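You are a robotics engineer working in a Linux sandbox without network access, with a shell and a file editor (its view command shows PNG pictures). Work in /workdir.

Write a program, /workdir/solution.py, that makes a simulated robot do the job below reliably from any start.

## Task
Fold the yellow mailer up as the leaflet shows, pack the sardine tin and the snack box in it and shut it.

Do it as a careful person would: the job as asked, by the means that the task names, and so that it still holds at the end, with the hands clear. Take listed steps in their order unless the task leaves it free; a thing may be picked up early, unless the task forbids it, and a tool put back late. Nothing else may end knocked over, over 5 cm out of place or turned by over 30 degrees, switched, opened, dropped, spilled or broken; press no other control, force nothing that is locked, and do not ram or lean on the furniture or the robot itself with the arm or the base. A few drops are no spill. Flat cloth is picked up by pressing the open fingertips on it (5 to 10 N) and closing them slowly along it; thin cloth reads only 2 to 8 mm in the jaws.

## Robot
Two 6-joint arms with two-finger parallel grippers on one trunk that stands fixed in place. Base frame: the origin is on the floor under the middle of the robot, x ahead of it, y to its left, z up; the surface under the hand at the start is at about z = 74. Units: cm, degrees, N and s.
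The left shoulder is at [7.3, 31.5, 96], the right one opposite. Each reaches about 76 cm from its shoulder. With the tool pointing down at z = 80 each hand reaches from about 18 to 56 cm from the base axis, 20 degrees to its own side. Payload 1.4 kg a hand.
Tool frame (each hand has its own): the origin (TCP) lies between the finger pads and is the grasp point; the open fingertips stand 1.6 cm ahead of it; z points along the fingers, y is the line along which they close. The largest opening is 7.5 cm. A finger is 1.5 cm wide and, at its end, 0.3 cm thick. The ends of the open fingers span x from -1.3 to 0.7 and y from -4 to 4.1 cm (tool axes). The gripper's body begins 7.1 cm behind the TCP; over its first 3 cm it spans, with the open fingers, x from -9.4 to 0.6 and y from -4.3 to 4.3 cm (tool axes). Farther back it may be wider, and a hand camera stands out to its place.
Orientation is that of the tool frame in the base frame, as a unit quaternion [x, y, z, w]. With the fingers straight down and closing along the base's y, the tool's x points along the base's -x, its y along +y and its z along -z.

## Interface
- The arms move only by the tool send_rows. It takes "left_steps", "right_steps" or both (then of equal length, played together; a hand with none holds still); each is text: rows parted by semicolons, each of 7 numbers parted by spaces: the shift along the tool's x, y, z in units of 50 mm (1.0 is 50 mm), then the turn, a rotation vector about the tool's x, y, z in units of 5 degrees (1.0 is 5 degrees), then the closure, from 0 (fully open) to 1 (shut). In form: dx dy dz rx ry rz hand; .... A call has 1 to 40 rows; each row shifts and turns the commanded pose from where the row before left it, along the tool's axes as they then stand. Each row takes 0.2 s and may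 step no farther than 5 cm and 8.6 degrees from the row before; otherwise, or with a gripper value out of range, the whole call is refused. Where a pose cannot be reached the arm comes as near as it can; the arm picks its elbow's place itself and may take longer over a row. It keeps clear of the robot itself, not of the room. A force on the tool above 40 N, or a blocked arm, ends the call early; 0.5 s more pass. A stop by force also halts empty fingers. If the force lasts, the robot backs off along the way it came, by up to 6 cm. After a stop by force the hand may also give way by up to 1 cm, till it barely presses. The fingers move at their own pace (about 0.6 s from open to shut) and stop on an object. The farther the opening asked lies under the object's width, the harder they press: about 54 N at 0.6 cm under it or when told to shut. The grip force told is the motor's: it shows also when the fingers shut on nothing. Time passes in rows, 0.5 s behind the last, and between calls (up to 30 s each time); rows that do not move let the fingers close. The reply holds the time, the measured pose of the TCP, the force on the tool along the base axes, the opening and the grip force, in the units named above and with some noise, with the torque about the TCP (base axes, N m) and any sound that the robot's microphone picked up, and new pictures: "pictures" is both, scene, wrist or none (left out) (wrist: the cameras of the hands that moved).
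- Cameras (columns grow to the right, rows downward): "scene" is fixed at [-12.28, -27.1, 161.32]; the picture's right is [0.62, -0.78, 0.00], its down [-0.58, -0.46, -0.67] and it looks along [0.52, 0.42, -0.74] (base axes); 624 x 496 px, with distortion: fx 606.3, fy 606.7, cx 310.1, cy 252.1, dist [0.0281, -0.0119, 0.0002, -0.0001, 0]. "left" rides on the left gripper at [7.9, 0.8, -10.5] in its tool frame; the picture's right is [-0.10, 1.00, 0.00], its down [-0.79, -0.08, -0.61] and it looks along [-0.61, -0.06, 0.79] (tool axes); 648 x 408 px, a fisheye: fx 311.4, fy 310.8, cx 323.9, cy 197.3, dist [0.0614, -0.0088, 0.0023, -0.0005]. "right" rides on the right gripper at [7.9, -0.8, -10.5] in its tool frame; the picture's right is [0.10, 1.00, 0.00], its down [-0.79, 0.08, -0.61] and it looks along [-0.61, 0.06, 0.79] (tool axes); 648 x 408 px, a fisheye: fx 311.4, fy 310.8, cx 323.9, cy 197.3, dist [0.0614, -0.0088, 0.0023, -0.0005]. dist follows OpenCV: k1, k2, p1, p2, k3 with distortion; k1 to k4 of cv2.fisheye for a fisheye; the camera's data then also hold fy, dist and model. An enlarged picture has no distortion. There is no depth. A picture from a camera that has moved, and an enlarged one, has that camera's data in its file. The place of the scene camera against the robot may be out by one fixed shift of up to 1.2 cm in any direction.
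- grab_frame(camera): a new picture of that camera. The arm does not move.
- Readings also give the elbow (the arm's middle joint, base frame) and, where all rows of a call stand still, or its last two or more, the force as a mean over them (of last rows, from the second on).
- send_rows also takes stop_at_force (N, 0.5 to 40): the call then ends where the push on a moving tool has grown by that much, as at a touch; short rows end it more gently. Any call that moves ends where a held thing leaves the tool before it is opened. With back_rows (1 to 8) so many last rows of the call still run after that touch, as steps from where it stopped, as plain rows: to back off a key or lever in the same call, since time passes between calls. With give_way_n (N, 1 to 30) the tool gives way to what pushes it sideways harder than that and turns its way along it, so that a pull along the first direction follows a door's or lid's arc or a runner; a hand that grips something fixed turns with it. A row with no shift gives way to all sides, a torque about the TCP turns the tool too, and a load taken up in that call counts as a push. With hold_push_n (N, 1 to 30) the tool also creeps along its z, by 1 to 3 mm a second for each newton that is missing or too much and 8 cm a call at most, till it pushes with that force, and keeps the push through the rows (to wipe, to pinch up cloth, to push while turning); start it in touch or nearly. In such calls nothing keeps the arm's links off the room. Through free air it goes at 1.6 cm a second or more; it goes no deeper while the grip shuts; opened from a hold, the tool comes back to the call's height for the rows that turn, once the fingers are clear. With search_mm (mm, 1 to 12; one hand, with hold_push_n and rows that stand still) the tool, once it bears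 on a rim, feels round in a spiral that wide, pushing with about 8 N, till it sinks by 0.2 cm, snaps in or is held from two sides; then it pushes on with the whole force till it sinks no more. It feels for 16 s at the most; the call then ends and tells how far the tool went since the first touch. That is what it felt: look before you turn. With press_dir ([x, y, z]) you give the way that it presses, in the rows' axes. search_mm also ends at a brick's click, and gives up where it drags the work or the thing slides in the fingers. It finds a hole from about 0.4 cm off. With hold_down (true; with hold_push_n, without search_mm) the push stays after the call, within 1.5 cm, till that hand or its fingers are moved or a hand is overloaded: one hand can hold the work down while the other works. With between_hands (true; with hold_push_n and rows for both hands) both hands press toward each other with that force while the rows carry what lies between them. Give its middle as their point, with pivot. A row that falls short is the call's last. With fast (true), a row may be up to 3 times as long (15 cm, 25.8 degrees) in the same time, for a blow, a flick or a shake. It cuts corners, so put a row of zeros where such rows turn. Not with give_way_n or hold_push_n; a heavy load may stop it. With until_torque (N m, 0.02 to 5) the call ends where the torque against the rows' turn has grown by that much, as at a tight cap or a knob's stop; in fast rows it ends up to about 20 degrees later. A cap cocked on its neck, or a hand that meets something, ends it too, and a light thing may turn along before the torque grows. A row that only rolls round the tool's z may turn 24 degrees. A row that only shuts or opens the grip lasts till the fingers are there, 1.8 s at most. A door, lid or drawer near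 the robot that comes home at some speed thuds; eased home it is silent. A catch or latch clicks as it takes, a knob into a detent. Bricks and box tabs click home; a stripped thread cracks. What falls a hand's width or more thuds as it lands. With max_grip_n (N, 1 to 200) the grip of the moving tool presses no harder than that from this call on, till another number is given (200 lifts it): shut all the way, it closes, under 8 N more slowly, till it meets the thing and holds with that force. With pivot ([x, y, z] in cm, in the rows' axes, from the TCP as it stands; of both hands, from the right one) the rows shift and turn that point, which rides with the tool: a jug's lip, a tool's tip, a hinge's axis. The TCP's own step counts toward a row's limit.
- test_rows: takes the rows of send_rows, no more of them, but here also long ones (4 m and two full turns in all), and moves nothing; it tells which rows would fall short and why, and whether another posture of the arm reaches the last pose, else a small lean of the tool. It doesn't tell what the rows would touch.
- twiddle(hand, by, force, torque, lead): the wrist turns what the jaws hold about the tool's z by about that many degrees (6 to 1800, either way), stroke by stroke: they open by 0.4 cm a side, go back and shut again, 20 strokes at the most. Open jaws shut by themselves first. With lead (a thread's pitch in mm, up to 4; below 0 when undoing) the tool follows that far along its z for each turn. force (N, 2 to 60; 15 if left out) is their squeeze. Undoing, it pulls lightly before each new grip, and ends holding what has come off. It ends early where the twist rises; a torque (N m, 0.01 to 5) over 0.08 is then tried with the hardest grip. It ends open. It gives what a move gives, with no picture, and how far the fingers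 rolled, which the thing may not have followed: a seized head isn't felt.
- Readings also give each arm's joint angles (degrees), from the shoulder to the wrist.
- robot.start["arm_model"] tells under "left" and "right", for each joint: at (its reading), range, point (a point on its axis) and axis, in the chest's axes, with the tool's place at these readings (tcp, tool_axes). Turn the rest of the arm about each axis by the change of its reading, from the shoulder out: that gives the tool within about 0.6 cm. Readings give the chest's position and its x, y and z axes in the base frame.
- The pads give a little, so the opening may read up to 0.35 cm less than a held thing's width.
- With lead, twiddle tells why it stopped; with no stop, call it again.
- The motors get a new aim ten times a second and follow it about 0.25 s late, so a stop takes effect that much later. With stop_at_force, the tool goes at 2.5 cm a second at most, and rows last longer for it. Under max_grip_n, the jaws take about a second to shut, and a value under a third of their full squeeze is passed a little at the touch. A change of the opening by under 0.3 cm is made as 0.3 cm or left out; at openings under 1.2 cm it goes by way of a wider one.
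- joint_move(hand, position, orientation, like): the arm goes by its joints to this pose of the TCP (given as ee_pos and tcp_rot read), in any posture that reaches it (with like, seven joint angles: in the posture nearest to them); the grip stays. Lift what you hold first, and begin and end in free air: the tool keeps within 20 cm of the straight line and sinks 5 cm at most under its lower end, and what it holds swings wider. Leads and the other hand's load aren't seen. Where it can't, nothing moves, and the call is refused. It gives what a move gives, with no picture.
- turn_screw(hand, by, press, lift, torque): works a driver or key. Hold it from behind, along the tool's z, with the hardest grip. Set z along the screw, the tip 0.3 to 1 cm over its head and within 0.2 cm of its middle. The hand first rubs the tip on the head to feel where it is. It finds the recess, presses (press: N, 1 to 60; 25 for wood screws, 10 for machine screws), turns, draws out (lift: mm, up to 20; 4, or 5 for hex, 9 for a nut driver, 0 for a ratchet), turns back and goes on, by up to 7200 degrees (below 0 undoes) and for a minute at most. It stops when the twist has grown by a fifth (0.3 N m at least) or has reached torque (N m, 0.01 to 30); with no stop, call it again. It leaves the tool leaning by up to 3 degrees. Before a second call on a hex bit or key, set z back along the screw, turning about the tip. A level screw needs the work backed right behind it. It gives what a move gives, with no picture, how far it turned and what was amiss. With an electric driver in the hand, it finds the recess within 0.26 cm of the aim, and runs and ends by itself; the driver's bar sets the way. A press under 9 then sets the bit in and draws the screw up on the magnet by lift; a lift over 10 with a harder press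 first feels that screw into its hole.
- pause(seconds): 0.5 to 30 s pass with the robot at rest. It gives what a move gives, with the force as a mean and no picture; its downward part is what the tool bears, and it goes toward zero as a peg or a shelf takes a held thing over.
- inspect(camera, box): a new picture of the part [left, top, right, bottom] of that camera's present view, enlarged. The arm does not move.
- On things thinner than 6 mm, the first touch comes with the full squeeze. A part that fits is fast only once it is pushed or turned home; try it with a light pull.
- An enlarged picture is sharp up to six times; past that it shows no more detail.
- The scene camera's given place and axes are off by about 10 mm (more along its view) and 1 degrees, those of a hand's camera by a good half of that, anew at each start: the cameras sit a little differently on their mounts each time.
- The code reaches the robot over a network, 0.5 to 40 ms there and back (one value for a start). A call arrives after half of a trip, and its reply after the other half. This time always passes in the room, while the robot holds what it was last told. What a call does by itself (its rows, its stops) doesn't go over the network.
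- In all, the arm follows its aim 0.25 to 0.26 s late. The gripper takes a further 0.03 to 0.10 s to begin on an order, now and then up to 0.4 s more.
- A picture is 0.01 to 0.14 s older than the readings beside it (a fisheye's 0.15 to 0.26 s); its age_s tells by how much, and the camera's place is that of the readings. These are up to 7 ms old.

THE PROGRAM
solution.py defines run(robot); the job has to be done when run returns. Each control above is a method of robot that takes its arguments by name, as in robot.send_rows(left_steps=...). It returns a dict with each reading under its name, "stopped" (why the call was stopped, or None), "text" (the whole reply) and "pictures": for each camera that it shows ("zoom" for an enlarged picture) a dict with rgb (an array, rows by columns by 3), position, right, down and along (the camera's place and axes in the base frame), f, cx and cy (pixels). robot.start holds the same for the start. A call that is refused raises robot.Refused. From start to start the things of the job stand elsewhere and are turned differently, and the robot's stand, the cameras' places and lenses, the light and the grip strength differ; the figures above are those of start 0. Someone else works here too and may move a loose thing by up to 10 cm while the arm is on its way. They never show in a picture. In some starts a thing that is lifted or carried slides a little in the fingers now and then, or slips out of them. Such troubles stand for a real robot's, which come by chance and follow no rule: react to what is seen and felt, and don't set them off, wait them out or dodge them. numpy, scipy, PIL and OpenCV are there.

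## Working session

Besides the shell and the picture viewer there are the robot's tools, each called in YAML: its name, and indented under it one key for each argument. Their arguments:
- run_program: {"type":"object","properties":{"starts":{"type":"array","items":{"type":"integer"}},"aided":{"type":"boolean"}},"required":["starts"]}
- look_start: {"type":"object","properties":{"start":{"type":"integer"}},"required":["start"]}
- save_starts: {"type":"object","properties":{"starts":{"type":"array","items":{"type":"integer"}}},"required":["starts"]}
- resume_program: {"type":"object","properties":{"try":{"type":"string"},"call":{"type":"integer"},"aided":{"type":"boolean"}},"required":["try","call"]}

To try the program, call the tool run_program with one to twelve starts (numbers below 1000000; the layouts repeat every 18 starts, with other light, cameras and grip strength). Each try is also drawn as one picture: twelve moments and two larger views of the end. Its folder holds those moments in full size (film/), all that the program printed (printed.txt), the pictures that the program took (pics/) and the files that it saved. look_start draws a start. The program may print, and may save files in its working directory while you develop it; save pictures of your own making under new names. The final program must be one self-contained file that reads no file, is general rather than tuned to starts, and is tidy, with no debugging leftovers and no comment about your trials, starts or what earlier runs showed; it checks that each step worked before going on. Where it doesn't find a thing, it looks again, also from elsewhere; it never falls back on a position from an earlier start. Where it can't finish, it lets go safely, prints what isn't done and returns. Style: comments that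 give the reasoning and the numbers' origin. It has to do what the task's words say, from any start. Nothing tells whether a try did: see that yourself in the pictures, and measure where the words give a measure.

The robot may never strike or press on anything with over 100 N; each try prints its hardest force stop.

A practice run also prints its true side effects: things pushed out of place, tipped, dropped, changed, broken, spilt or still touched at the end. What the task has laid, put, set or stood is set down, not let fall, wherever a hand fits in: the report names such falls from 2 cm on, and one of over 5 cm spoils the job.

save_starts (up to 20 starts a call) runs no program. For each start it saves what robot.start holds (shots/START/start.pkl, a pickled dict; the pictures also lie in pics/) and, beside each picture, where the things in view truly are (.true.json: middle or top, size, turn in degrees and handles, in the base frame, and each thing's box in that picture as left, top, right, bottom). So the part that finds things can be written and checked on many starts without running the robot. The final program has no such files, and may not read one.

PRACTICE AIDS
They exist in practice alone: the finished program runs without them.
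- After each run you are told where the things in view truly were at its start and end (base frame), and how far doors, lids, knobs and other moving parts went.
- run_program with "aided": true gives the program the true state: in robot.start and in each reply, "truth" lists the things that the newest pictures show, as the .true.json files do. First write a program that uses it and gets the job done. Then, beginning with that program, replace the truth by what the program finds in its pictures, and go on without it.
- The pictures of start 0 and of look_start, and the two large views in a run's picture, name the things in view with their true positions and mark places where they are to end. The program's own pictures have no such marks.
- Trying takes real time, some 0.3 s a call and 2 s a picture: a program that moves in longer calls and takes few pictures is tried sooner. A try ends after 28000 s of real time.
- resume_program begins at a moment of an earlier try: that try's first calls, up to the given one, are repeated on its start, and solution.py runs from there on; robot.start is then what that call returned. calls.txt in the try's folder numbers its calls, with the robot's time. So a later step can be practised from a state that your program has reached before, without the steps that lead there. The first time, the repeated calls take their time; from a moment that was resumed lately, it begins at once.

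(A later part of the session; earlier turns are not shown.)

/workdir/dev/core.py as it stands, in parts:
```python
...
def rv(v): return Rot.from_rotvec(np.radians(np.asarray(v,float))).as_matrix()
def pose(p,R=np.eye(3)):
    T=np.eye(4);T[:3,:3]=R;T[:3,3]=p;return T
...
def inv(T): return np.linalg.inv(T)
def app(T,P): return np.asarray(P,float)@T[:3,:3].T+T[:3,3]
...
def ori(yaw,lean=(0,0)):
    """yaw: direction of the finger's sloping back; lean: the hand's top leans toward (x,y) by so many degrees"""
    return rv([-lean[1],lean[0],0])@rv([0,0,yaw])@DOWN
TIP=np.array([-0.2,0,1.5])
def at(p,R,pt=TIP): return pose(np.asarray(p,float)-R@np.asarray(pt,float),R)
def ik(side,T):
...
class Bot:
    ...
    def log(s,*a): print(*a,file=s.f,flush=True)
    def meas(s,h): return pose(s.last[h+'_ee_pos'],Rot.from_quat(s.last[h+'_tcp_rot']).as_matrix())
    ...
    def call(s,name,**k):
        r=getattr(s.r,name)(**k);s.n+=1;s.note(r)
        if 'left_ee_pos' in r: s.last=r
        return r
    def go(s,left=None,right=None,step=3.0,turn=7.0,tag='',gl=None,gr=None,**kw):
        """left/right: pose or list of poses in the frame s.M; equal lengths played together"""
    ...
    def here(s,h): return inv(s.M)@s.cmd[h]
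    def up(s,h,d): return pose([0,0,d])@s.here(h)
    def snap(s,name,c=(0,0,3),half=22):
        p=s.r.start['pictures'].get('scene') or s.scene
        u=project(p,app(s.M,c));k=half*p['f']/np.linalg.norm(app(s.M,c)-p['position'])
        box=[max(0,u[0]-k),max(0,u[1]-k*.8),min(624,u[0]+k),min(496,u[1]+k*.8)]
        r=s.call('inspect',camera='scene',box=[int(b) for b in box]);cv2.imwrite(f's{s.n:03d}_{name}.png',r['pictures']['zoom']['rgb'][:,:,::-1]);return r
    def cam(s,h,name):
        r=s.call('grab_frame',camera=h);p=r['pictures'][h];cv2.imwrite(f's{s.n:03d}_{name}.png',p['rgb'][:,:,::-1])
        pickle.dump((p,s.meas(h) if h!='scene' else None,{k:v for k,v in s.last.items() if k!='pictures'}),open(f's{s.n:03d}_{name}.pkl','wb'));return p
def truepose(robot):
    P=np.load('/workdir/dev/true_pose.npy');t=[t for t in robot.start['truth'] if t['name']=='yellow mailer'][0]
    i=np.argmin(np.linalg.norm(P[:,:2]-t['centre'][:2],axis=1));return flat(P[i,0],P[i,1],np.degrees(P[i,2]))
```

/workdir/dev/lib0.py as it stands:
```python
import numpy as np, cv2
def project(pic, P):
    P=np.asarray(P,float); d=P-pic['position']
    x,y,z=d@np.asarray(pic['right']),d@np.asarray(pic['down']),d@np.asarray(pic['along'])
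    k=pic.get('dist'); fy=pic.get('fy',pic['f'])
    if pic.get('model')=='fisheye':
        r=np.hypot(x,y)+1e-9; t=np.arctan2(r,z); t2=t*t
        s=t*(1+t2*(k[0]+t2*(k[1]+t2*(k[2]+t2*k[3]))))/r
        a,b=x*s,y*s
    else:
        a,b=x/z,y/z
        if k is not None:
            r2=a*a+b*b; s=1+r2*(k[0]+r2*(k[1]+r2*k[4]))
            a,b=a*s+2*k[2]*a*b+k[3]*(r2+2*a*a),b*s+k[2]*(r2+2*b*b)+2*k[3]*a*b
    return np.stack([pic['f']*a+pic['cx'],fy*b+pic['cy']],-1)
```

```bash
cd /workdir; cat > dev/vis.py <<'E'
import numpy as np, cv2
from scipy.ndimage import map_coordinates
from scipy.optimize import least_squares
from scipy.spatial.transform import Rotation as Rot
from lib0 import project
HALF=[(-11.28,0),(-11.42,.55),(-11.82,.95),(-12.37,1.1),(-12.37,10.05),(-12.17,10.05),(-11.95,13.3),(-10.58,15.78),(-6.85,15.78),(-6.47,15.4),(-6.47,10.05),
(-6.28,10.9),(-6.28,16.72),(-5.85,16.78),(-5.85,17.3),(-5.55,23.5),(-4.5,23.5),(-2,23.5),(2,23.5),(4.5,23.5),(5.55,23.5),(5.85,17.3),(5.85,16.78),(6.28,16.72),(6.28,10.9),
(6.47,10.05),(6.47,15.4),(6.85,15.78),(10.58,15.78),(11.95,13.3),(12.17,10.05),(12.44,10.05),(12.44,9.25),(12.8,9.25),(12.98,10.15),(13.35,11.0),(14.0,11.9),(15.05,12.85),(16.5,13.83),(17.85,14.63),(21.85,14.63),(23.8,9.28),(24.45,9.25),(24.45,8.76),(28.0,8.76),(28.75,8.6),(29.5,8.1),(29.95,7.4),(30.1,6.65),(30.1,0)]
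def samples(half=HALF,d=0.6):
    P=[];N=[];I=[]
    for i,(a,b) in enumerate(zip(half,half[1:])):
        a=np.array(a);b=np.array(b);L=np.linalg.norm(b-a)
        if L<0.55: continue
        n=np.array([-(b-a)[1],(b-a)[0]])/L
        for t in np.linspace(0,1,max(1,int(L/d))+2)[1:-1]:
            p=a+t*(b-a)
            if 6<abs(p[0])<6.6 and 10<p[1]<15.9: continue
            if p[1]>23.4 and 1.8<abs(p[0])<4.7: continue
            for s in(1,-1): P.append([p[0],s*p[1],.3]);N.append([n[0],s*n[1],0]);I.append(i)
    return np.array(P),np.array(N),np.array(I)
def campose(p):
    T=np.eye(4);T[:3,:3]=Rot.from_matrix(np.array([p['right'],p['down'],p['along']]).T).as_matrix();T[:3,3]=p['position'];return T
def withpose(p,T): return dict(p,position=T[:3,3],right=T[:3,0],down=T[:3,1],along=T[:3,2])
def twist(x):
    T=np.eye(4);T[:3,:3]=Rot.from_rotvec(x[3:]).as_matrix();T[:3,3]=x[:3];return T
def edges(pic,C,P,N,reach):
    p=withpose(pic,C);rgb=pic['rgb'].astype(np.float32);Y=cv2.GaussianBlur(rgb[...,0]-rgb[...,2],(0,0),0.7)
    u=project(p,P);n=project(p,P+0.05*N)-u;tg=project(p,P+0.05*np.cross(N,[0,0,1]))-u
    m=np.c_[-tg[:,1],tg[:,0]];m*=np.sign((m*n).sum(1))[:,None];n=m/np.linalg.norm(m,axis=1)[:,None]
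    s=np.arange(-reach-4,reach+4.01,.5);q=u[:,None]+s[None,:,None]*n[:,None]
    v=map_coordinates(Y,[q[...,1],q[...,0]],order=1,cval=np.nan);G=map_coordinates(rgb[...,1],[q[...,1],q[...,0]],order=1,cval=0)
    g=np.nan_to_num(v[:,6:-10]-v[:,10:-6],nan=-1);g=g*(G[:,16:]>0.42*G[:,:-16])*(v[:,:-16]>50)*(v[:,16:]<0.3*v[:,:-16])
    k=np.clip(g.argmax(1),1,g.shape[1]-2);i=np.arange(len(P));a,b,c=g[i,k-1],g[i,k],g[i,k+1]
    ok=(b>22)&(a>0)&(c>0)&(b>=a)&(b>=c)&((P-C[:3,3])@C[:3,2]>0)
    t=s[8:-8][k]+0.25*(a-c)/np.where(ok,a-2*b+c-1e-6,1)
    return u+t[:,None]*n,n,ok
def fitcam(pic,C,reaches=(30,15,6,3),S=samples()):
    P,N,_=S
    for reach in reaches:
        e,n,ok=edges(pic,C,P,N,reach)
        f=lambda x:np.r_[((project(withpose(pic,C@twist(x)),P[ok])-e[ok])*n[ok]).sum(1),x*[.3,.3,.3,5,5,5]]
        o=least_squares(f,np.zeros(6),loss='cauchy',f_scale=max(.5,reach/6));C=C@twist(o.x)
    r=o.fun[:-6]
    return C,int(ok.sum()),float(np.median(np.abs(r))),(e,n,ok,r)
E
cat > dev/exp.py <<'E'
from core import *
def run(robot):
    b=Bot(robot);b.M=truepose(robot);np.save('M.npy',b.M)
    rng=np.random.default_rng(1)
    for h,sg in(('left',1),('right',-1)):
        home=b.here(h);k=0
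        while k<24:
            R=ori(-sg*45+rng.uniform(-80,80),rng.uniform(-25,25,2));T=at([rng.uniform(-10,10),rng.uniform(-14,14),rng.uniform(3,14)],R)
            if ik(h,b.M@T)[1]<8 or app(b.M@T,[0,0,-16])[0]>52 or app(b.M@T,[8,0,-10.5])[0]<24 or (app(T,[8,0,-10.5])[:2]-T[:2,3])@T[:2,3]<-30: continue
            T0=b.here(h);T0=pose([0,0,14-T0[2,3]])@T0
            b.go(**{h:[T0,pose([0,0,14-T[2,3]])@T,T]},step=4.5,turn=8.5,**{'g'+h[0]:k%2});b.cam(h,h[0]);k+=1
        b.go(**{h:[b.up(h,6),home]},step=4.5)
E
```

```text
(no output)
```

run_program:
  starts: [15,1]
  aided: true

```text
start 15: the program ran to its end; ended at 150 s after 98 calls; force stops 0; side effects: none; picture: runs/007_start15/film.png
truly, at the start (base frame, cm): yellow mailer middle [41.2, 0.2, 74.1], turned -81.0 degrees; sardine tin middle [54.1, 31.5, 75.0], turned -29.0 degrees; yellow mailer inside top [41.6, 0.2, 74.3], turned -81.0 degrees; snack box middle [59.5, -28.3, 75.0], turned 142.0 degrees; saltine stack middle [50.2, 48.2, 78.3], turned -83.0 degrees; tomato paste can middle [50.2, 57.0, 78.3], turned -83.0 degrees; saltine stack middle [59.0, 57.0, 78.3], turned -97.0 degrees; salsa jar middle [59.0, 48.2, 78.0], turned -97.0 degrees; drying sachet pack middle [54.2, -51.0, 79.2], turned -83.0 degrees; storage caddy middle [56.2, 74.5, 77.0], turned -90.0 degrees; yellow mailer left inner wall middle [38.1, 20.4, 74.1], turned to 0.0 degrees (shut 90.0, open 0.0); tomato paste can middle [67.8, 48.2, 78.3], turned -97.0 degrees; salsa jar middle [67.8, 57.0, 78.0], turned -83.0 degrees; yellow mailer right inner wall middle [44.4, -20.0, 74.1], turned to 0.0 degrees (shut 90.0, open 0.0); yellow mailer left wall top middle [38.6, 17.0, 74.1], turned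 to 0.0 degrees (shut 90.0, open 0.0); yellow mailer right front ear middle [34.1, -13.8, 74.1], turned to -0.0 degrees (shut 90.0, open 0.0)
truly, at the end (base frame, cm): yellow mailer middle [41.2, 0.2, 74.1], turned -81.0 degrees; sardine tin middle [54.1, 31.5, 75.0], turned -29.0 degrees; yellow mailer inside top [41.6, 0.2, 74.3], turned -81.0 degrees; snack box middle [59.5, -28.3, 75.0], turned 142.0 degrees; saltine stack middle [50.2, 48.2, 78.3], turned -83.0 degrees; tomato paste can middle [50.2, 57.0, 78.3], turned -83.0 degrees; saltine stack middle [59.0, 57.0, 78.3], turned -97.0 degrees; salsa jar middle [59.0, 48.2, 78.0], turned -97.0 degrees; drying sachet pack middle [54.2, -51.0, 79.2], turned -83.0 degrees; storage caddy middle [56.2, 74.5, 77.0], turned -90.0 degrees; yellow mailer left inner wall middle [38.1, 20.4, 74.1], turned to 0.0 degrees (shut 90.0, open 0.0); tomato paste can middle [67.8, 48.2, 78.3], turned -97.0 degrees; salsa jar middle [67.8, 57.0, 78.0], turned -83.0 degrees; yellow mailer right inner wall middle [44.4, -20.0, 74.1], turned to 0.0 degrees (shut 90.0, open 0.0); yellow mailer left wall top middle [38.6, 17.0, 74.1], turned to 0.0 degrees (shut 90.0, open 0.0); yellow mailer right front ear middle [34.1, -13.8, 74.1], turned to -0.0 degrees (shut 90.0, open 0.0)
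truly, parts that move: yellow mailer left inner wall turns from 90 (shut) to 0 (open) degrees: 0 at the start, 0 to 0 on the way, 0 at the end; yellow mailer right inner wall turns from 90 (shut) to 0 (open) degrees: 0 at the start, 0 to 0 on the way, 0 at the end; yellow mailer left wall top turns from 90 (shut) to 0 (open) degrees: 0 at the start, 0 to 0 on the way, 0 at the end; yellow mailer right front ear turns from 90 (shut) to 0 (open) degrees: -0 at the start, -0 to -0 on the way, -0 at the end; yellow mailer front wall turns from 90 (shut) to 0 (open) degrees: 0 at the start, 0 to 0 on the way, 0 at the end; yellow mailer left front ear turns from 90 (shut) to 0 (open) degrees: -0 at the start, -0 to -0 on the way, -0 at the end; yellow mailer left outer wall turns from 90 (shut) to 0 (open) degrees: 0 at the start, 0 to 0 on the way, 0 at the end; yellow mailer back wall turns from 90 (shut) to 0 (open) degrees: -0 at the start, -0 to -0 on the way, -0 at the end

start 1: the program ran to its end; ended at 146 s after 98 calls; force stops 0; side effects: none; picture: runs/007_start1/film.png
truly, at the start (base frame, cm): yellow mailer middle [32.8, -5.6, 74.1], turned -96.0 degrees; sardine tin middle [54.8, 18.3, 75.0], turned -156.0 degrees; yellow mailer inside top [33.2, -5.7, 74.3], turned -96.0 degrees; snack box middle [62.7, -32.1, 75.0], turned -28.0 degrees; saltine stack middle [45.2, 43.2, 78.3], turned -83.0 degrees; tomato paste can middle [45.2, 52.0, 78.3], turned -83.0 degrees; salsa jar middle [54.0, 43.2, 78.0], turned -97.0 degrees; saltine stack middle [54.0, 52.0, 78.3], turned -97.0 degrees; drying sachet pack middle [49.2, -56.0, 79.2], turned -83.0 degrees; yellow mailer right inner wall middle [30.5, -25.9, 74.1], turned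 to 0.0 degrees (shut 90.0, open 0.0); yellow mailer right wall top middle [30.9, -22.5, 74.1], turned to 0.0 degrees (shut 90.0, open 0.0); yellow mailer left inner wall middle [35.1, 14.7, 74.1], turned to 0.0 degrees (shut 90.0, open 0.0); tomato paste can middle [62.8, 43.2, 78.3], turned -97.0 degrees; bag clip pack middle [57.2, -53.5, 79.2], turned -86.0 degrees; yellow mailer left wall top middle [34.7, 11.3, 74.1], turned to 0.0 degrees (shut 90.0, open 0.0); yellow mailer right outer wall middle [31.3, -19.0, 74.1], turned to 0.0 degrees (shut 90.0, open 0.0)
truly, at the end (base frame, cm): yellow mailer middle [32.8, -5.6, 74.1], turned -96.0 degrees; sardine tin middle [54.8, 18.3, 75.0], turned -156.0 degrees; yellow mailer inside top [33.2, -5.7, 74.3], turned -96.0 degrees; snack box middle [62.7, -32.1, 75.0], turned -28.0 degrees; saltine stack middle [45.2, 43.2, 78.3], turned -83.0 degrees; tomato paste can middle [45.2, 52.0, 78.3], turned -83.0 degrees; salsa jar middle [54.0, 43.2, 78.0], turned -97.0 degrees; saltine stack middle [54.0, 52.0, 78.3], turned -97.0 degrees; drying sachet pack middle [49.2, -56.0, 79.2], turned -83.0 degrees; yellow mailer right inner wall middle [30.5, -25.9, 74.1], turned to 0.0 degrees (shut 90.0, open 0.0); yellow mailer right wall top middle [30.9, -22.5, 74.1], turned to 0.0 degrees (shut 90.0, open 0.0); yellow mailer left inner wall middle [35.1, 14.7, 74.1], turned to 0.0 degrees (shut 90.0, open 0.0); tomato paste can middle [62.8, 43.2, 78.3], turned -97.0 degrees; bag clip pack middle [57.2, -53.5, 79.2], turned -86.0 degrees; yellow mailer right outer wall middle [31.3, -19.0, 74.1], turned to 0.0 degrees (shut 90.0, open 0.0); salsa jar middle [62.8, 52.0, 78.0], turned -83.0 degrees
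truly, parts that move: yellow mailer right inner wall turns from 90 (shut) to 0 (open) degrees: 0 at the start, 0 to 0 on the way, 0 at the end; yellow mailer right wall top turns from 90 (shut) to 0 (open) degrees: 0 at the start, 0 to 0 on the way, 0 at the end; yellow mailer left inner wall turns from 90 (shut) to 0 (open) degrees: 0 at the start, 0 to 0 on the way, 0 at the end; yellow mailer left wall top turns from 90 (shut) to 0 (open) degrees: 0 at the start, 0 to 0 on the way, 0 at the end; yellow mailer right outer wall turns from 90 (shut) to 0 (open) degrees: 0 at the start, 0 to 0 on the way, 0 at the end; yellow mailer front wall turns from 90 (shut) to 0 (open) degrees: 0 at the start, 0 to 0 on the way, 0 at the end; yellow mailer left front ear turns from 90 (shut) to 0 (open) degrees: -0 at the start, -0 to -0 on the way, -0 at the end; yellow mailer right front ear turns from 90 (shut) to 0 (open) degrees: -0 at the start, -0 to -0 on the way, -0 at the end
```

```bash
cd /workdir; cat > dev/calib1.py <<'E'
import sys,glob,pickle
sys.path.insert(0,'/workdir/dev')
from core import *; from vis import *
np.set_printoptions(suppress=True,linewidth=200)
for d in sys.argv[1:]:
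    M=np.load(d+'/M.npy');out=[]
    for f in sorted(glob.glob(d+'/s*_[lr].pkl')):
        p,T,r=pickle.load(open(f,'rb'));h='left' if f[-5]=='l' else 'right'
        C0=campose(p);C,n,e,_=fitcam(p,inv(M)@C0,(40,30,20,12,6,3));C=M@C
        Tt=C@inv(C0)@T
        dp=app(Tt,TIP)-app(T,TIP);dr=Rot.from_matrix(Tt[:3,:3]@T[:3,:3].T).as_rotvec(degrees=True)
        if len(out)%3==0: print(f[-10:-4],n,round(e,2),dp.round(2),dr.round(1),'tool',(T[:3,:3].T@dp).round(2),(T[:3,:3].T@dr).round(1),ik(h,T)[0].round())
        out.append((h,T,C0,C,n,e,r[h+'_joint angles']))
    pickle.dump(out,open(d+'/fit.pkl','wb'))
E
python3 dev/calib1.py runs/007* runs/008*
```

```text
s002_l 125 0.14 [-0.41 -0.21 -0.1 ] [-1.   1.3  1.8] tool [-0.25 -0.39  0.08] [ 0.7 -0.7 -2.2] [-62.  25.  94.  44.   3.  37.]
s008_l 144 0.15 [0.07 0.04 0.49] [-0.9  1.1  1.3] tool [-0.19  0.   -0.46] [ 0.9  0.1 -1.7] [-50.  30.  92.  37.  -4. -14.]
s014_l 150 0.19 [ 0.98 -0.02  0.76] [-0.9  0.1  2.3] tool [-0.66 -0.12 -1.04] [ 1.7 -0.1 -1.9] [-38.  46.  86.  60. -17. -37.]
s020_l 87 0.14 [ 0.05 -0.51  0.53] [-1.   0.2  2.7] tool [-0.61 -0.06 -0.41] [-0.5 -2.  -2. ] [-46.  52.  68.  72. -25.  56.]
s026_l 118 0.16 [-0.49 -0.12  0.42] [-1.2  1.3  1.7] tool [-0.28 -0.3  -0.51] [ 0.8 -1.1 -2.1] [-56.  23. 109.  37.   8.  55.]
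s032_l 103 0.15 [-0.06 -0.34  0.47] [-1.   0.8  2.3] tool [-0.35 -0.1  -0.45] [ 0.8 -1.1 -2.3] [-56.  57.  49.  73.  -3.  31.]
s038_l 59 0.07 [-0.42 -0.43  0.23] [-1.1  0.5  2.3] tool [-0.49 -0.31 -0.28] [ 0.4 -1.1 -2.3] [-57.  64.  50.  69.   5.  47.]
s044_l 154 0.13 [ 0.04 -0.7  -0.17] [-1.6  0.2  3.1] tool [-0.72  0.03  0.04] [ 0.8 -1.8 -2.8] [-51.  56.  47.  88.   1.  37.]
s051_r 113 0.1 [ 0.13  0.52 -1.05] [-1.3 -2.8 -2.2] tool [-0.35 -0.39  1.06] [2.8 1.4 2.1] [ 42.  30.  89.  66.  11. -59.]
s057_r 110 0.11 [ 0.57  0.39 -0.8 ] [ 0.  -4.2 -1.5] tool [-0.6  -0.59  0.63] [3.1 0.9 3.1] [ 59.  51.  81.  65. -20. -39.]
s063_r 135 0.26 [ 0.49 -0.09 -1.1 ] [-1.2 -3.3 -1.8] tool [-0.58 -0.01  1.05] [ 0.7 -3.4  1.9] [40. 36. 82. 66.  2. 46.]
s069_r 131 0.18 [ 0.49 -0.42 -0.87] [-1.2 -2.7 -2.3] tool [-0.61 -0.34  0.83] [ 0.2 -3.2  1.9] [36. 30. 95. 49.  5. 56.]
s075_r 89 0.12 [ 0.54  0.33 -0.8 ] [-2.1 -2.4 -1.3] tool [-0.38 -0.74  0.59] [2.8 1.1 1.7] [ 38.  23. 120.  50.  18. -44.]
s081_r 142 0.23 [ 0.39  0.22 -0.8 ] [-1.7 -1.9 -2. ] tool [-0.39 -0.32  0.77] [ 2.7 -0.4  1.8] [ 28.  48.  79.  56.  12. -20.]
s087_r 86 0.16 [ 0.43 -0.2  -0.68] [-1.9 -2.7 -2. ] tool [-0.52 -0.17  0.63] [ 1.5 -2.7  2.3] [ 26.  34. 101.  52.   3.  28.]
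s093_r 142 0.11 [ 0.7  -0.15 -0.39] [ 0.3 -3.5 -1.8] tool [-0.5  -0.11  0.64] [ 0.6 -3.2  2.3] [ 55.  56.  52.  67. -22.  51.]
s002_l 132 0.12 [ 0.26  1.25 -0.73] [ 1.8  1.  -1.3] tool [1.35 0.26 0.53] [1.1 1.6 1.4] [-49.  29.  88.  46.   3.  35.]
s008_l 154 0.19 [-0.52  0.94 -0.42] [ 2.2  1.9 -1.4] tool [0.9  0.71 0.02] [-0.9  2.8  1.4] [-37.  34.  87.  39.  -3. -16.]
s014_l 147 0.21 [0.05 0.48 0.99] [ 0.4  2.  -1.3] tool [ 0.17  0.35 -1.03] [-1.3  1.9  0.7] [-26.  48.  82.  61. -17. -40.]
s020_l 123 0.2 [0.1  0.86 0.55] [ 0.8  1.1 -1.2] tool [ 0.33  0.63 -0.74] [-0.4  1.6  0.6] [-35.  66.  43.  76. -20. -12.]
s026_l 135 0.18 [-0.55  0.51 -0.29] [ 1.   2.6 -1.7] tool [0.05 0.8  0.  ] [-2.6  1.7  1.1] [-21.  23. 108.  29.  -9. -66.]
s032_l 134 0.08 [ 0.12  1.16 -0.14] [ 1.9  1.5 -1.3] tool [ 1.07  0.5  -0.  ] [1.2 1.8 1.7] [-40.  39.  99.  19.   7.  31.]
s038_l 127 0.14 [0.17 1.16 0.1 ] [ 1.7  1.4 -1.4] tool [ 1.15  0.29 -0.01] [1.2 1.5 1.8] [-48.  50.  65.  58.  11.  38.]
s044_l 138 0.09 [-0.03  1.19 -0.18] [ 2.   1.1 -1.3] tool [ 0.93  0.71 -0.29] [0.2 2.4 1.1] [-41.  28. 117.  12.  -9.   9.]
s051_r 60 0.05 [ 0.89 -0.46 -0.42] [-3.7 -1.1  3.2] tool [-0.96 -0.43  0.29] [ 3.5 -0.6 -3.5] [33. 50. 76. 41. 14. 44.]
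s057_r 90 0.15 [ 0.09  0.16 -0.22] [-2.2 -0.2  4.1] tool [-0.13 -0.15  0.22] [-0.5  2.7 -3.8] [ 38.  27.  96.  62.   8. -63.]
s063_r 135 0.22 [ 0.72  0.2  -0.15] [-4.1 -0.5  3.3] tool [-0.51 -0.43  0.38] [ 1.9  2.2 -4.4] [ 45.  47.  79.  40. -12. -13.]
s069_r 141 0.14 [ 1.02  0.16 -0.24] [-4.6 -0.6  3.2] tool [-0.84 -0.26  0.58] [ 3.2  0.7 -4.7] [ 50.  40.  73.  56. -19.  19.]
s075_r 116 0.12 [ 0.5   0.32 -0.08] [-3.5  0.7  3.8] tool [-0.55 -0.16  0.16] [ 1.4  2.4 -4.5] [ 35.  33.  94.  46.  -8. -16.]
s081_r 153 0.12 [ 0.89  0.28 -0.52] [-1.5 -0.8  3.8] tool [-0.96 -0.3   0.35] [ 2.   1.5 -3.4] [18. 31. 94. 63. 24. -8.]
s087_r 146 0.2 [ 1.13 -0.19 -0.52] [-2.  -0.2  4.4] tool [-1.24 -0.04  0.22] [ 2.9 -0.2 -3.8] [24. 34. 89. 66. 11. 32.]
s093_r 130 0.14 [ 1.04 -0.84 -0.2 ] [-4.4 -0.3  3.1] tool [-1.15 -0.5   0.51] [ 2.9 -1.2 -4.5] [ 36.  19. 109.  34. -10.  54.]Traceback (most recent call last):
  File "/workdir/dev/calib1.py", line 6, in <module>
    M=np.load(d+'/M.npy');out=[]
    fid = stack.enter_context(open(os.fspath(file), "rb"))
                              ~~~~^^^^^^^^^^^^^^^^^^^^^^^
FileNotFoundError: [Errno 2] No such file or directory: 'runs/008*/M.npy'
```

```bash
cd /workdir; cat > dev/calib2.py <<'E'
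import sys,glob,pickle
sys.path.insert(0,'/workdir/dev')
from core import *; from vis import *
np.set_printoptions(suppress=True,linewidth=200)
def chain(side,q,extra=None):
    az,sh,el,wp,sd,ro=q
    T=pose([6,30 if side=='left' else -30,96],rv([0,0,az]));ax=[];
    ax.append((T[:3,3],T[:3,2]))
    T=T@pose([2,0,0],rv([0,sh,0]));ax.append((T[:3,3],T[:3,1]))
    T=T@pose([0,0,26.4],rv([0,el-13.76,0]));ax.append((T[:3,3],T[:3,1]))
    T=T@pose([0,0,25.22],rv([0,wp+13.76,0]));ax.append((T[:3,3],T[:3,1]))
    T=T@pose([0,0,7.4],rv([-sd,0,0]));ax.append((T[:3,3],-T[:3,0]))
    T=T@pose([0,0,0],rv([0,0,ro]));ax.append((T[:3,3],T[:3,2]))
    return T@pose([4.44,0,16.64]),ax
def grav(side,q):
    T,ax=chain(side,q);ms=[(1,(ax[1][0]+ax[2][0])/2,1.2),(2,(ax[2][0]+ax[3][0])/2,.9),(3,(ax[3][0]+ax[4][0])/2,.45),(5,app(T,[-4,0,-11]),.8)]
    return np.array([sum(np.cross(c-ax[j][0],[0,0,-9.8*m])@ax[j][1] for k,c,m in ms if k>=j) for j in range(6)])/100
if __name__=='__main__':
  for d in sys.argv[1:]:
    D=pickle.load(open(d+'/fit.pkl','rb'))
    for h in('left','right'):
        E=[(ik(h,T)[0],inv(T)@C0,C,T) for hh,T,C0,C,n,e,_ in D if hh==h and n>70 and e<.3]
        X=E[0][1];G=[grav(h,e[0]) for e in E]
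        if h=='left':print('fk err',np.abs(chain(h,E[0][0])[0]-E[0][3]).max())
        DQ=[E[i][0]-E[i-1][0] for i in range(len(E))]
        for mode in(0,1,2,3):
            def res(x,full=False):
                r=[]
                for (q,_,C,_),g,dq in zip(E,G,DQ):
                    qq=q+x[:6]+(mode>0)*x[12:18]*g+(mode==2)*x[18:24]*np.tanh(g*20)
                    T=chain(h,qq)[0];
                    if mode==3: T=twist(x[18:24]*[1,1,1,.01,.01,.01])@T
                    Tm=C@inv(X@twist(x[6:12]*[1,1,1,.01745,.01745,.01745]))
                    r.append(np.r_[app(T,TIP)-app(Tm,TIP),Rot.from_matrix(T[:3,:3]@Tm[:3,:3].T).as_rotvec()*10])
                r=np.array(r)
                return r if full else np.r_[r.ravel(),x*.02]
            o=least_squares(res,np.zeros(24));r=res(o.x,True)
            print(h,len(E),mode,'rms',r.std(0).round(2),'off',o.x[:6].round(1),'mnt',o.x[6:12].round(2),*([o.x[12:18].round(2)] if mode else []),*([o.x[18:].round(2)] if mode>1 else []))
E
python3 dev/calib2.py runs/007*
```

```text
fk err 6.217248937900877e-15
left 23 0 rms [0.15 0.1  0.31 0.05 0.07 0.05] off [ 0.9 -0.7  1.9 -1.7 -2.   0.2] mnt [-0.28  0.96 -0.1   0.25  1.26 -0.88]
left 23 1 rms [0.1  0.12 0.27 0.06 0.06 0.05] off [ 0.9 -2.3 -0.2 -1.9 -1.9 -0.6] mnt [-0.07  0.86  0.17  0.56  0.6  -0.42] [ 0.    0.1   0.68  0.24  2.44 -2.76]
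left 23 2 rms [0.1  0.12 0.27 0.06 0.07 0.04] off [ 0.9 -1.2 -0.1 -1.9 -1.9 -0.7] mnt [-0.05  0.86  0.17  0.59  0.55 -0.36] [-0.    0.1   0.68  0.34  2.17 -0.06] [ 0.   -1.19 -0.07 -0.02  0.07 -1.23]
left 23 3 rms [0.09 0.09 0.19 0.04 0.03 0.04] off [ 1.   0.6  0.1 -1.9 -3.2 -0.6] mnt [-0.03  0.67  0.2   0.11  0.7  -0.76] [-0.   -0.01  0.39  0.77  2.18  0.97] [ 3.06  1.11  0.02  0.97 -3.42 -0.3 ]
right 22 0 rms [0.14 0.14 0.2  0.08 0.06 0.05] off [ 1.  -0.2  0.7 -1.3 -2.3  0.4] mnt [ 0.26 -0.19  0.78 -0.37 -1.95  1.94]
right 22 1 rms [0.13 0.14 0.19 0.08 0.06 0.04] off [ 1.  -0.9 -0.6 -1.6 -2.4  1. ] mnt [ 0.13 -0.19  0.86 -0.18 -1.48  1.54] [-0.    0.05  0.43 -0.04  0.02 -0.66]
right 22 2 rms [0.12 0.15 0.18 0.07 0.06 0.04] off [ 1.  -0.5 -0.4 -1.6 -2.4  1. ] mnt [ 0.13 -0.19  0.87 -0.2  -1.48  1.55] [-0.    0.05  0.46  0.37  1.39 -0.01] [-0.   -0.47 -0.36 -0.13 -0.2  -0.33]
right 22 3 rms [0.11 0.13 0.16 0.06 0.05 0.03] off [-0.   1.6 -0.8 -2.2 -1.8  0.8] mnt [-0.03 -0.3   0.93 -0.23 -1.06  1.32] [ 0.   -0.03  0.5   0.29  1.88 -0.07] [ 2.32  0.57  0.4   0.28 -3.1   0.72]
fk err 3.497202527569243e-15
left 24 0 rms [0.19 0.21 0.32 0.05 0.09 0.04] off [ 1.4  0.4 -0.8  2.1 -1.2 -0.7] mnt [ 0.44 -0.02 -0.15  0.5  -1.13  3.11]
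left 24 1 rms [0.1  0.22 0.25 0.1  0.07 0.04] off [ 1.3  3.  -2.8  1.7 -1.  -0.7] mnt [ 0.46  0.14 -0.36  0.34 -1.18  3.01] [ 0.   -0.26  0.56 -0.21 -3.86 -1.54]
left 24 2 rms [0.1  0.21 0.25 0.1  0.07 0.04] off [ 1.3  1.5 -1.3  1.7 -1.  -0.6] mnt [ 0.42  0.15 -0.37  0.35 -1.09  2.84] [-0.   -0.27  0.5  -0.96 -5.31 -0.04] [ 0.    1.52 -1.3   0.25  0.19 -0.67]
left 24 3 rms [0.1  0.09 0.19 0.04 0.04 0.04] off [ 0.4  2.2 -1.   0.  -1.7  0.4] mnt [ 0.03 -0.17 -0.03  0.3   0.12  1.22] [-0.   -0.23  0.77  0.02  0.9   0.37] [ 2.31  1.14  0.63  0.99 -1.42 -0.37]
right 23 0 rms [0.19 0.19 0.2  0.06 0.07 0.04] off [ 0.2  1.4 -1.6  1.4 -2.5 -1.5] mnt [-0.01  0.67  0.54  0.4   1.57 -1.8 ]
right 23 1 rms [0.14 0.15 0.16 0.08 0.06 0.04] off [ 0.1  3.4 -3.8  1.6 -2.4 -2.5] mnt [ 0.24  0.75  0.38  0.07  0.94 -1.06] [ 0.   -0.16  0.44  0.59 -3.18 -1.9 ]
right 23 2 rms [0.14 0.14 0.15 0.09 0.06 0.04] off [ 0.1  1.7 -2.   1.5 -2.5 -2.5] mnt [ 0.24  0.74  0.39  0.09  1.   -1.04] [-0.   -0.16  0.5   1.03 -0.81 -0.04] [ 0.    1.67 -2.03 -0.12 -0.31 -0.78]
right 23 3 rms [0.09 0.09 0.11 0.03 0.04 0.03] off [ 0.3  1.4 -0.7  1.1 -2.  -1.7] mnt [ 0.06  0.53  0.61 -0.21  0.98 -1.01] [-0.   -0.02  0.39  0.6   1.28  1.55] [ 3.07  0.6   0.03  0.36 -2.5   1.1 ]
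```

```bash
cd /workdir; cat > /tmp/a.py <<'E'
import sys,glob,pickle
sys.path.insert(0,'/workdir/dev')
from core import *; from vis import *
np.set_printoptions(suppress=True,linewidth=200,precision=2)
P,N,I=samples();pics=[]
for d in glob.glob('runs/007*'):
    M=np.load(d+'/M.npy');D=pickle.load(open(d+'/fit.pkl','rb'))
    for f,x in zip(sorted(glob.glob(d+'/s*_[lr].pkl')),D):
        if x[4]>90 and x[5]<.3: pics.append([pickle.load(open(f,'rb'))[0],inv(M)@x[3]])
off=np.zeros(len(P))
for it in range(6):
    acc=[[] for _ in P];PP=P+off[:,None]*N;med=[]
    for pc in pics:
        pc[1],n,e_,(e,nn,ok,r)=fitcam(pc[0],pc[1],(3,),(PP,N,I));med.append(e_)
        p=withpose(pc[0],pc[1]);sc=((project(p,PP+.05*N)-project(p,PP))*nn).sum(1)/.05
        for i,ri in zip(np.where(ok)[0],r):
            if abs(ri)<2.5: acc[i].append((-ri/sc[i],sc[i]**2))
    d=np.array([np.average([a for a,w in acc[i]+acc[i^1]],weights=[w for a,w in acc[i]+acc[i^1]]) if acc[i]+acc[i^1] else 0 for i in range(len(P))])
    off+=d;print(np.mean(med))
for i in np.unique(I): print(HALF[i],HALF[i+1],off[::2][I[::2]==i])
E
python3 /tmp/a.py
```

```text
0.1608388933246287
0.10848770310003453
0.08441298223773747
0.07376912907546737
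0.07037200070006773
0.068795489800991
(-11.28, 0) (-11.42, 0.55) [0.03]
(-11.42, 0.55) (-11.82, 0.95) [0.03]
(-11.82, 0.95) (-12.37, 1.1) [0.03]
(-12.37, 1.1) (-12.37, 10.05) [0.03 0.02 0.02 0.03 0.03 0.03 0.03 0.03 0.03 0.02 0.02 0.02 0.02 0.02]
(-12.17, 10.05) (-11.95, 13.3) [0.02 0.02 0.03 0.02 0.02]
(-11.95, 13.3) (-10.58, 15.78) [-0.02 -0.02 -0.01 -0.01]
(-10.58, 15.78) (-6.85, 15.78) [-0.07 -0.07 -0.07 -0.07 -0.07 -0.07]
(-6.28, 10.9) (-6.28, 16.72) [-0.01]
(-5.85, 17.3) (-5.55, 23.5) [-0.01 -0.   -0.   -0.   -0.   -0.   -0.   -0.   -0.   -0.01]
(-5.55, 23.5) (-4.5, 23.5) [-0.12]
(-2, 23.5) (2, 23.5) [-0.13 -0.13 -0.13 -0.13 -0.13 -0.12]
(4.5, 23.5) (5.55, 23.5) [-0.13]
(5.55, 23.5) (5.85, 17.3) [0.04 0.04 0.04 0.04 0.04 0.05 0.05 0.04 0.04 0.04]
(6.28, 16.72) (6.28, 10.9) [0.04]
(6.85, 15.78) (10.58, 15.78) [-0.07 -0.06 -0.06 -0.07 -0.06 -0.06]
(10.58, 15.78) (11.95, 13.3) [0.05 0.04 0.04 0.04]
(11.95, 13.3) (12.17, 10.05) [0.09 0.09 0.09 0.08 0.08]
(12.44, 10.05) (12.44, 9.25) [0.]
(12.8, 9.25) (12.98, 10.15) [0.08]
(12.98, 10.15) (13.35, 11.0) [0.08]
(13.35, 11.0) (14.0, 11.9) [0.03]
(14.0, 11.9) (15.05, 12.85) [0.01 0.01]
(15.05, 12.85) (16.5, 13.83) [0.02 0.03]
(16.5, 13.83) (17.85, 14.63) [0.02 0.01]
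(17.85, 14.63) (21.85, 14.63) [-0.04 -0.04 -0.04 -0.04 -0.04 -0.04]
(21.85, 14.63) (23.8, 9.28) [ 0.   -0.   -0.   -0.   -0.01 -0.02 -0.03 -0.04 -0.05]
(23.8, 9.28) (24.45, 9.25) [0.02]
(24.45, 8.76) (28.0, 8.76) [-0.   -0.   -0.   -0.   -0.01]
(28.0, 8.76) (28.75, 8.6) [-0.03]
(28.75, 8.6) (29.5, 8.1) [-0.02]
(29.5, 8.1) (29.95, 7.4) [-0.02]
(29.95, 7.4) (30.1, 6.65) [-0.01]
(30.1, 6.65) (30.1, 0) [0.01 0.02 0.02 0.02 0.02 0.02 0.02 0.03 0.03 0.02 0.02]
```

```bash
cd /workdir; python3 - <<'E'
s=open('dev/vis.py').read()
a=s.index('HALF=');b=s.index('def samples')
s=s[:a]+'''HALF=[(-11.31,0),(-11.45,.55),(-11.85,.95),(-12.4,1.1),(-12.4,10.05),(-12.19,10.05),(-11.96,13.25),(-10.6,15.71),(-6.85,15.71),(-6.47,15.35),(-6.47,10.05),
(-6.3,10.9),(-6.3,16.66),(-5.87,16.7),(-5.85,17.3),(-5.55,23.37),(-4.5,23.37),(-2,23.37),(2,23.37),(4.5,23.37),(5.59,23.37),(5.89,17.3),(5.87,16.7),(6.3,16.66),(6.3,10.9),
(6.47,10.05),(6.47,15.35),(6.85,15.71),(10.66,15.71),(12.04,13.25),(12.25,10.05),(12.44,10.05),(12.44,9.25),(12.7,9.25),(12.9,10.15),(13.29,11.03),(13.99,11.91),(15.04,12.86),(16.49,13.85),(17.8,14.59),(21.88,14.59),(23.74,9.28),(24.45,9.26),(24.45,8.76),(28.0,8.75),(28.75,8.57),(29.49,8.09),(29.93,7.4),(30.12,6.65),(30.12,0)]
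'''+s[b:]
open('dev/vis.py','w').write(s)
E
python3 dev/calib1.py runs/007* >/dev/null; python3 dev/calib2.py runs/007* | grep -E ' [13] rms'
```

```text
left 23 1 rms [0.07 0.11 0.25 0.06 0.06 0.05] off [ 0.9 -2.1 -0.6 -1.7 -1.8 -0.6] mnt [-0.04  0.87  0.09  0.53  0.52 -0.45] [-0.    0.09  0.7   0.26  2.74 -2.09]
left 23 3 rms [0.06 0.08 0.18 0.03 0.03 0.04] off [ 1.   1.1 -0.3 -1.6 -3.  -0.8] mnt [ 0.04  0.68  0.12  0.09  0.47 -0.62] [ 0.   -0.01  0.42  0.77  2.93  1.41] [ 3.36  0.48  0.15  0.35 -3.78 -0.41]
right 23 1 rms [0.1  0.12 0.16 0.07 0.04 0.04] off [ 1.1 -1.  -0.7 -1.3 -2.6  1.4] mnt [-0.   -0.25  0.9  -0.28 -1.01  1.42] [-0.    0.07  0.36  0.12  0.53 -0.41]
right 23 3 rms [0.08 0.1  0.13 0.04 0.04 0.03] off [-0.   2.4 -1.2 -2.2 -2.   1.1] mnt [-0.13 -0.35  0.98 -0.3  -0.69  1.24] [ 0.   -0.04  0.5   0.4   2.55  0.14] [ 2.55  0.97  0.7   0.74 -3.41  0.81]
left 24 1 rms [0.1  0.23 0.22 0.1  0.06 0.04] off [ 1.1  3.5 -3.2  1.8 -0.7 -0.3] mnt [ 0.42  0.18 -0.48  0.31 -1.01  2.4 ] [ 0.   -0.29  0.56 -0.29 -3.82 -1.13]
left 24 3 rms [0.09 0.09 0.16 0.03 0.04 0.03] off [ 0.3  2.4 -0.9  0.1 -1.4  0.4] mnt [ 0.07 -0.15 -0.13  0.25  0.04  0.94] [ 0.   -0.23  0.77 -0.07  1.41  0.73] [ 2.45  0.85  0.64  0.75 -1.49 -0.49]
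right 23 1 rms [0.15 0.16 0.14 0.07 0.06 0.03] off [ 0.2  2.8 -3.4  1.9 -2.5 -2. ] mnt [ 0.12  0.64  0.52 -0.01  1.27 -1.35] [-0.   -0.11  0.3   0.92 -2.75 -2.35]
right 23 3 rms [0.08 0.08 0.09 0.02 0.03 0.03] off [ 0.   1.8 -0.6  1.4 -2.1 -1.6] mnt [-0.01  0.41  0.75 -0.32  1.2  -1.11] [0.   0.02 0.28 1.02 2.34 1.06] [ 3.67  1.39  0.28  1.09 -3.32  1.22]
```

```bash
cd /workdir; cat > /tmp/a.py <<'E'
import sys,glob,pickle
sys.path.insert(0,'/workdir/dev')
from core import *; from vis import *
rows=[]
for d in sorted(glob.glob('runs/007*')):
  for h in 'lr':
    fs=sorted(glob.glob(d+f'/s*_{h}.pkl'));row=[]
    for k in(0,1):
        L=[pickle.load(open(f,'rb')) for f in fs[k::2]]
        im=np.percentile([x[0]['rgb'] for x in L],70,axis=0).astype(np.uint8)[:,:,::-1]
        p,T,r=L[0];o=r[('left' if h=='l' else 'right')+'_opening']
        x0,x1=(200,450) if k==0 else (270,380)
        im=cv2.resize(im[120:260,x0:x1],None,fx=3,fy=3,interpolation=cv2.INTER_CUBIC)
        pts=[[x,s*(o/2+t),z] for s in(1,-1) for x,t,z in((.7,0,1.6),(.7,.3,1.6),(-1.3,0,1.6),(.7,0,0),(.7,0,-2))]
        for u in project(p,app(T,pts)): cv2.circle(im,(int((u[0]-x0+.5)*3),int((u[1]-120+.5)*3)),2,(0,0,255),-1)
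        row.append(im)
    rows.append(np.hstack(row))
cv2.imwrite('/tmp/v.png',np.vstack(rows[:3]))
E
python3 /tmp/a.py
```

```text
(no output)
```

View /tmp/v.png

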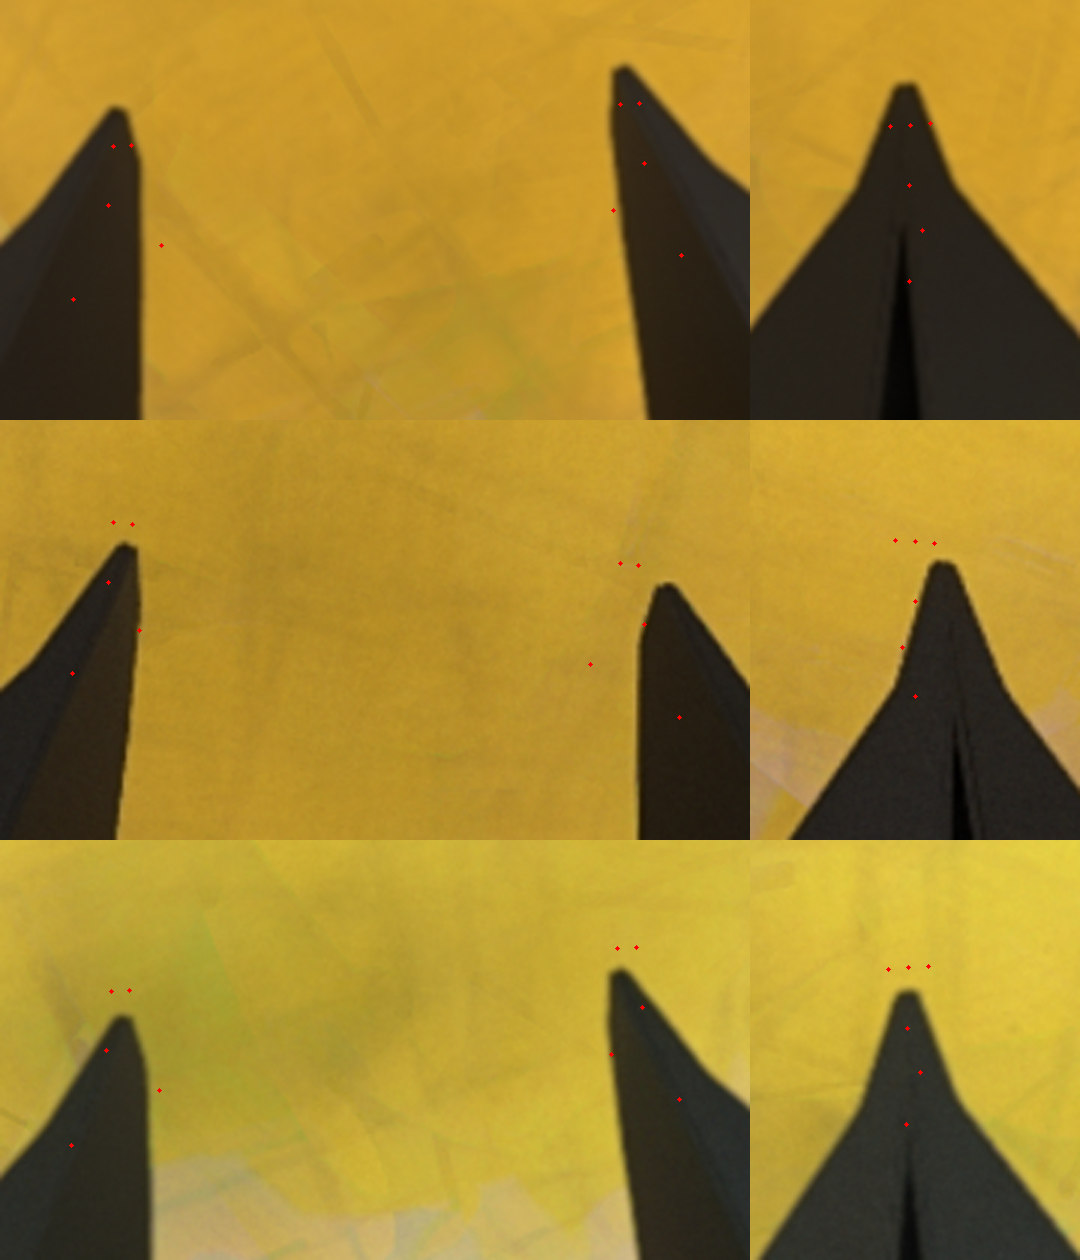

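```bash
cd /workdir; cat > dev/exp.py <<'E'
from core import *
def run(robot):
    b=Bot(robot);p=robot.start['pictures']['scene'];c=np.array(p['position']);al=np.array(p['along'])
    P=c+al*46;out=[]
    z=np.array(p['down']);
    # tool z along the picture's down, y (then x) along the view
    for name,R,g in(('side',np.c_[np.cross(al,z),al,z],1),('front',np.c_[-al,np.cross(z,-al),z],1),('frontopen',np.c_[-al,np.cross(z,-al),z],0)):
        T=at(P,R,[-1,0,-4]);b.log(name,ik('left',T))
        b.go(left=T,gl=g,step=4.5,turn=8.5)
        r=b.call('inspect',camera='scene',box=[152,126,472,380])['pictures']['zoom']
        T=b.meas('left');im=(255*(r['rgb'][:,:,::-1]/255.)**.6).astype(np.uint8)
        im=cv2.resize(im,None,fx=1.5,fy=1.5)
        for a in range(-12,13,2):
            for zz in range(-18,3,2):
                u=project(r,app(T,[a,0,zz] if name=='side' else [0,a,zz]))*1.5
                cv2.circle(im,tuple(u.astype(int)),3 if a==zz==0 else 1,(0,0,255),-1)
        cv2.imwrite(f's{b.n:03d}_{name}.png',im)
E
```

```text
(no output)
```

run_program:
  starts: [9]
  aided: true

```text
start 9: the program ran to its end; ended at 4 s after 6 calls; force stops 0; side effects: none; picture: runs/008_start9/film.png
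truly, at the start (base frame, cm): yellow mailer middle [36.1, 10.3, 74.1], turned -102.0 degrees; sardine tin middle [41.4, 32.3, 75.3], turned -33.0 degrees; yellow mailer inside top [36.5, 10.2, 74.3], turned -102.0 degrees; snack box middle [48.3, -22.7, 75.0], turned -152.0 degrees; yellow mailer right inner wall middle [31.9, -9.7, 74.1], turned to 0.0 degrees (shut 90.0, open 0.0); yellow mailer right wall top middle [32.6, -6.3, 74.1], turned to 0.0 degrees (shut 90.0, open 0.0); yellow mailer right outer wall middle [33.3, -2.9, 74.1], turned to 0.0 degrees (shut 90.0, open 0.0); yellow mailer right back ear middle [42.5, -4.0, 74.1], turned to 0.0 degrees (shut 90.0, open 0.0); yellow mailer right front ear middle [24.5, -0.3, 74.1], turned to -0.0 degrees (shut 90.0, open 0.0); yellow mailer left front ear middle [29.8, 24.7, 74.2], turned to -0.0 degrees (shut 90.0, open 0.0); yellow mailer left outer wall middle [38.9, 23.5, 74.2], turned to 0.0 degrees (shut 90.0, open 0.0); yellow mailer left wall top middle [39.6, 26.9, 74.1], turned to -0.0 degrees (shut 90.0, open 0.0); yellow mailer left inner wall middle [40.3, 30.3, 74.1], turned to 0.0 degrees (shut 90.0, open 0.0); yellow mailer front wall middle [27.0, 12.2, 74.1], turned to 0.0 degrees (shut 90.0, open 0.0); yellow mailer right lid wing middle [51.9, -4.8, 74.1], turned to 0.0 degrees (shut 90.0, open 0.0); yellow mailer left back ear middle [47.7, 20.9, 74.1], turned to 0.0 degrees (shut 90.0, open 0.0)
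truly, at the end (base frame, cm): yellow mailer middle [36.1, 10.3, 74.1], turned -102.0 degrees; sardine tin middle [41.4, 32.3, 75.3], turned -33.0 degrees; yellow mailer inside top [36.5, 10.2, 74.3], turned -102.0 degrees; snack box middle [48.3, -22.7, 75.0], turned -152.0 degrees; yellow mailer right inner wall middle [31.9, -9.7, 74.1], turned to 0.0 degrees (shut 90.0, open 0.0); yellow mailer right wall top middle [32.6, -6.3, 74.1], turned to 0.0 degrees (shut 90.0, open 0.0); yellow mailer right outer wall middle [33.3, -2.9, 74.1], turned to 0.0 degrees (shut 90.0, open 0.0); yellow mailer right back ear middle [42.5, -4.0, 74.1], turned to 0.0 degrees (shut 90.0, open 0.0); yellow mailer right front ear middle [24.5, -0.3, 74.1], turned to -0.0 degrees (shut 90.0, open 0.0); yellow mailer left front ear middle [29.8, 24.7, 74.2], turned to -0.0 degrees (shut 90.0, open 0.0); yellow mailer left outer wall middle [38.9, 23.5, 74.2], turned to 0.0 degrees (shut 90.0, open 0.0); yellow mailer left wall top middle [39.6, 26.9, 74.1], turned to -0.0 degrees (shut 90.0, open 0.0); yellow mailer left inner wall middle [40.3, 30.3, 74.1], turned to 0.0 degrees (shut 90.0, open 0.0); yellow mailer right lid wing middle [51.9, -4.8, 74.1], turned to 0.0 degrees (shut 90.0, open 0.0); yellow mailer front wall middle [27.0, 12.2, 74.1], turned to 0.0 degrees (shut 90.0, open 0.0); yellow mailer back wall middle [45.2, 8.4, 74.1], turned to 0.0 degrees (shut 90.0, open 0.0)
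truly, parts that move: yellow mailer right inner wall turns from 90 (shut) to 0 (open) degrees: 0 at the start, 0 to 0 on the way, 0 at the end; yellow mailer right wall top turns from 90 (shut) to 0 (open) degrees: 0 at the start, 0 to 0 on the way, 0 at the end; yellow mailer right outer wall turns from 90 (shut) to 0 (open) degrees: 0 at the start, 0 to 0 on the way, 0 at the end; yellow mailer right back ear turns from 90 (shut) to 0 (open) degrees: 0 at the start, 0 to 0 on the way, 0 at the end; yellow mailer right front ear turns from 90 (shut) to 0 (open) degrees: -0 at the start, -0 to -0 on the way, -0 at the end; yellow mailer left front ear turns from 90 (shut) to 0 (open) degrees: -0 at the start, -0 to -0 on the way, -0 at the end; yellow mailer left outer wall turns from 90 (shut) to 0 (open) degrees: 0 at the start, 0 to 0 on the way, 0 at the end; yellow mailer left wall top turns from 90 (shut) to 0 (open) degrees: -0 at the start, -0 to -0 on the way, -0 at the end
```

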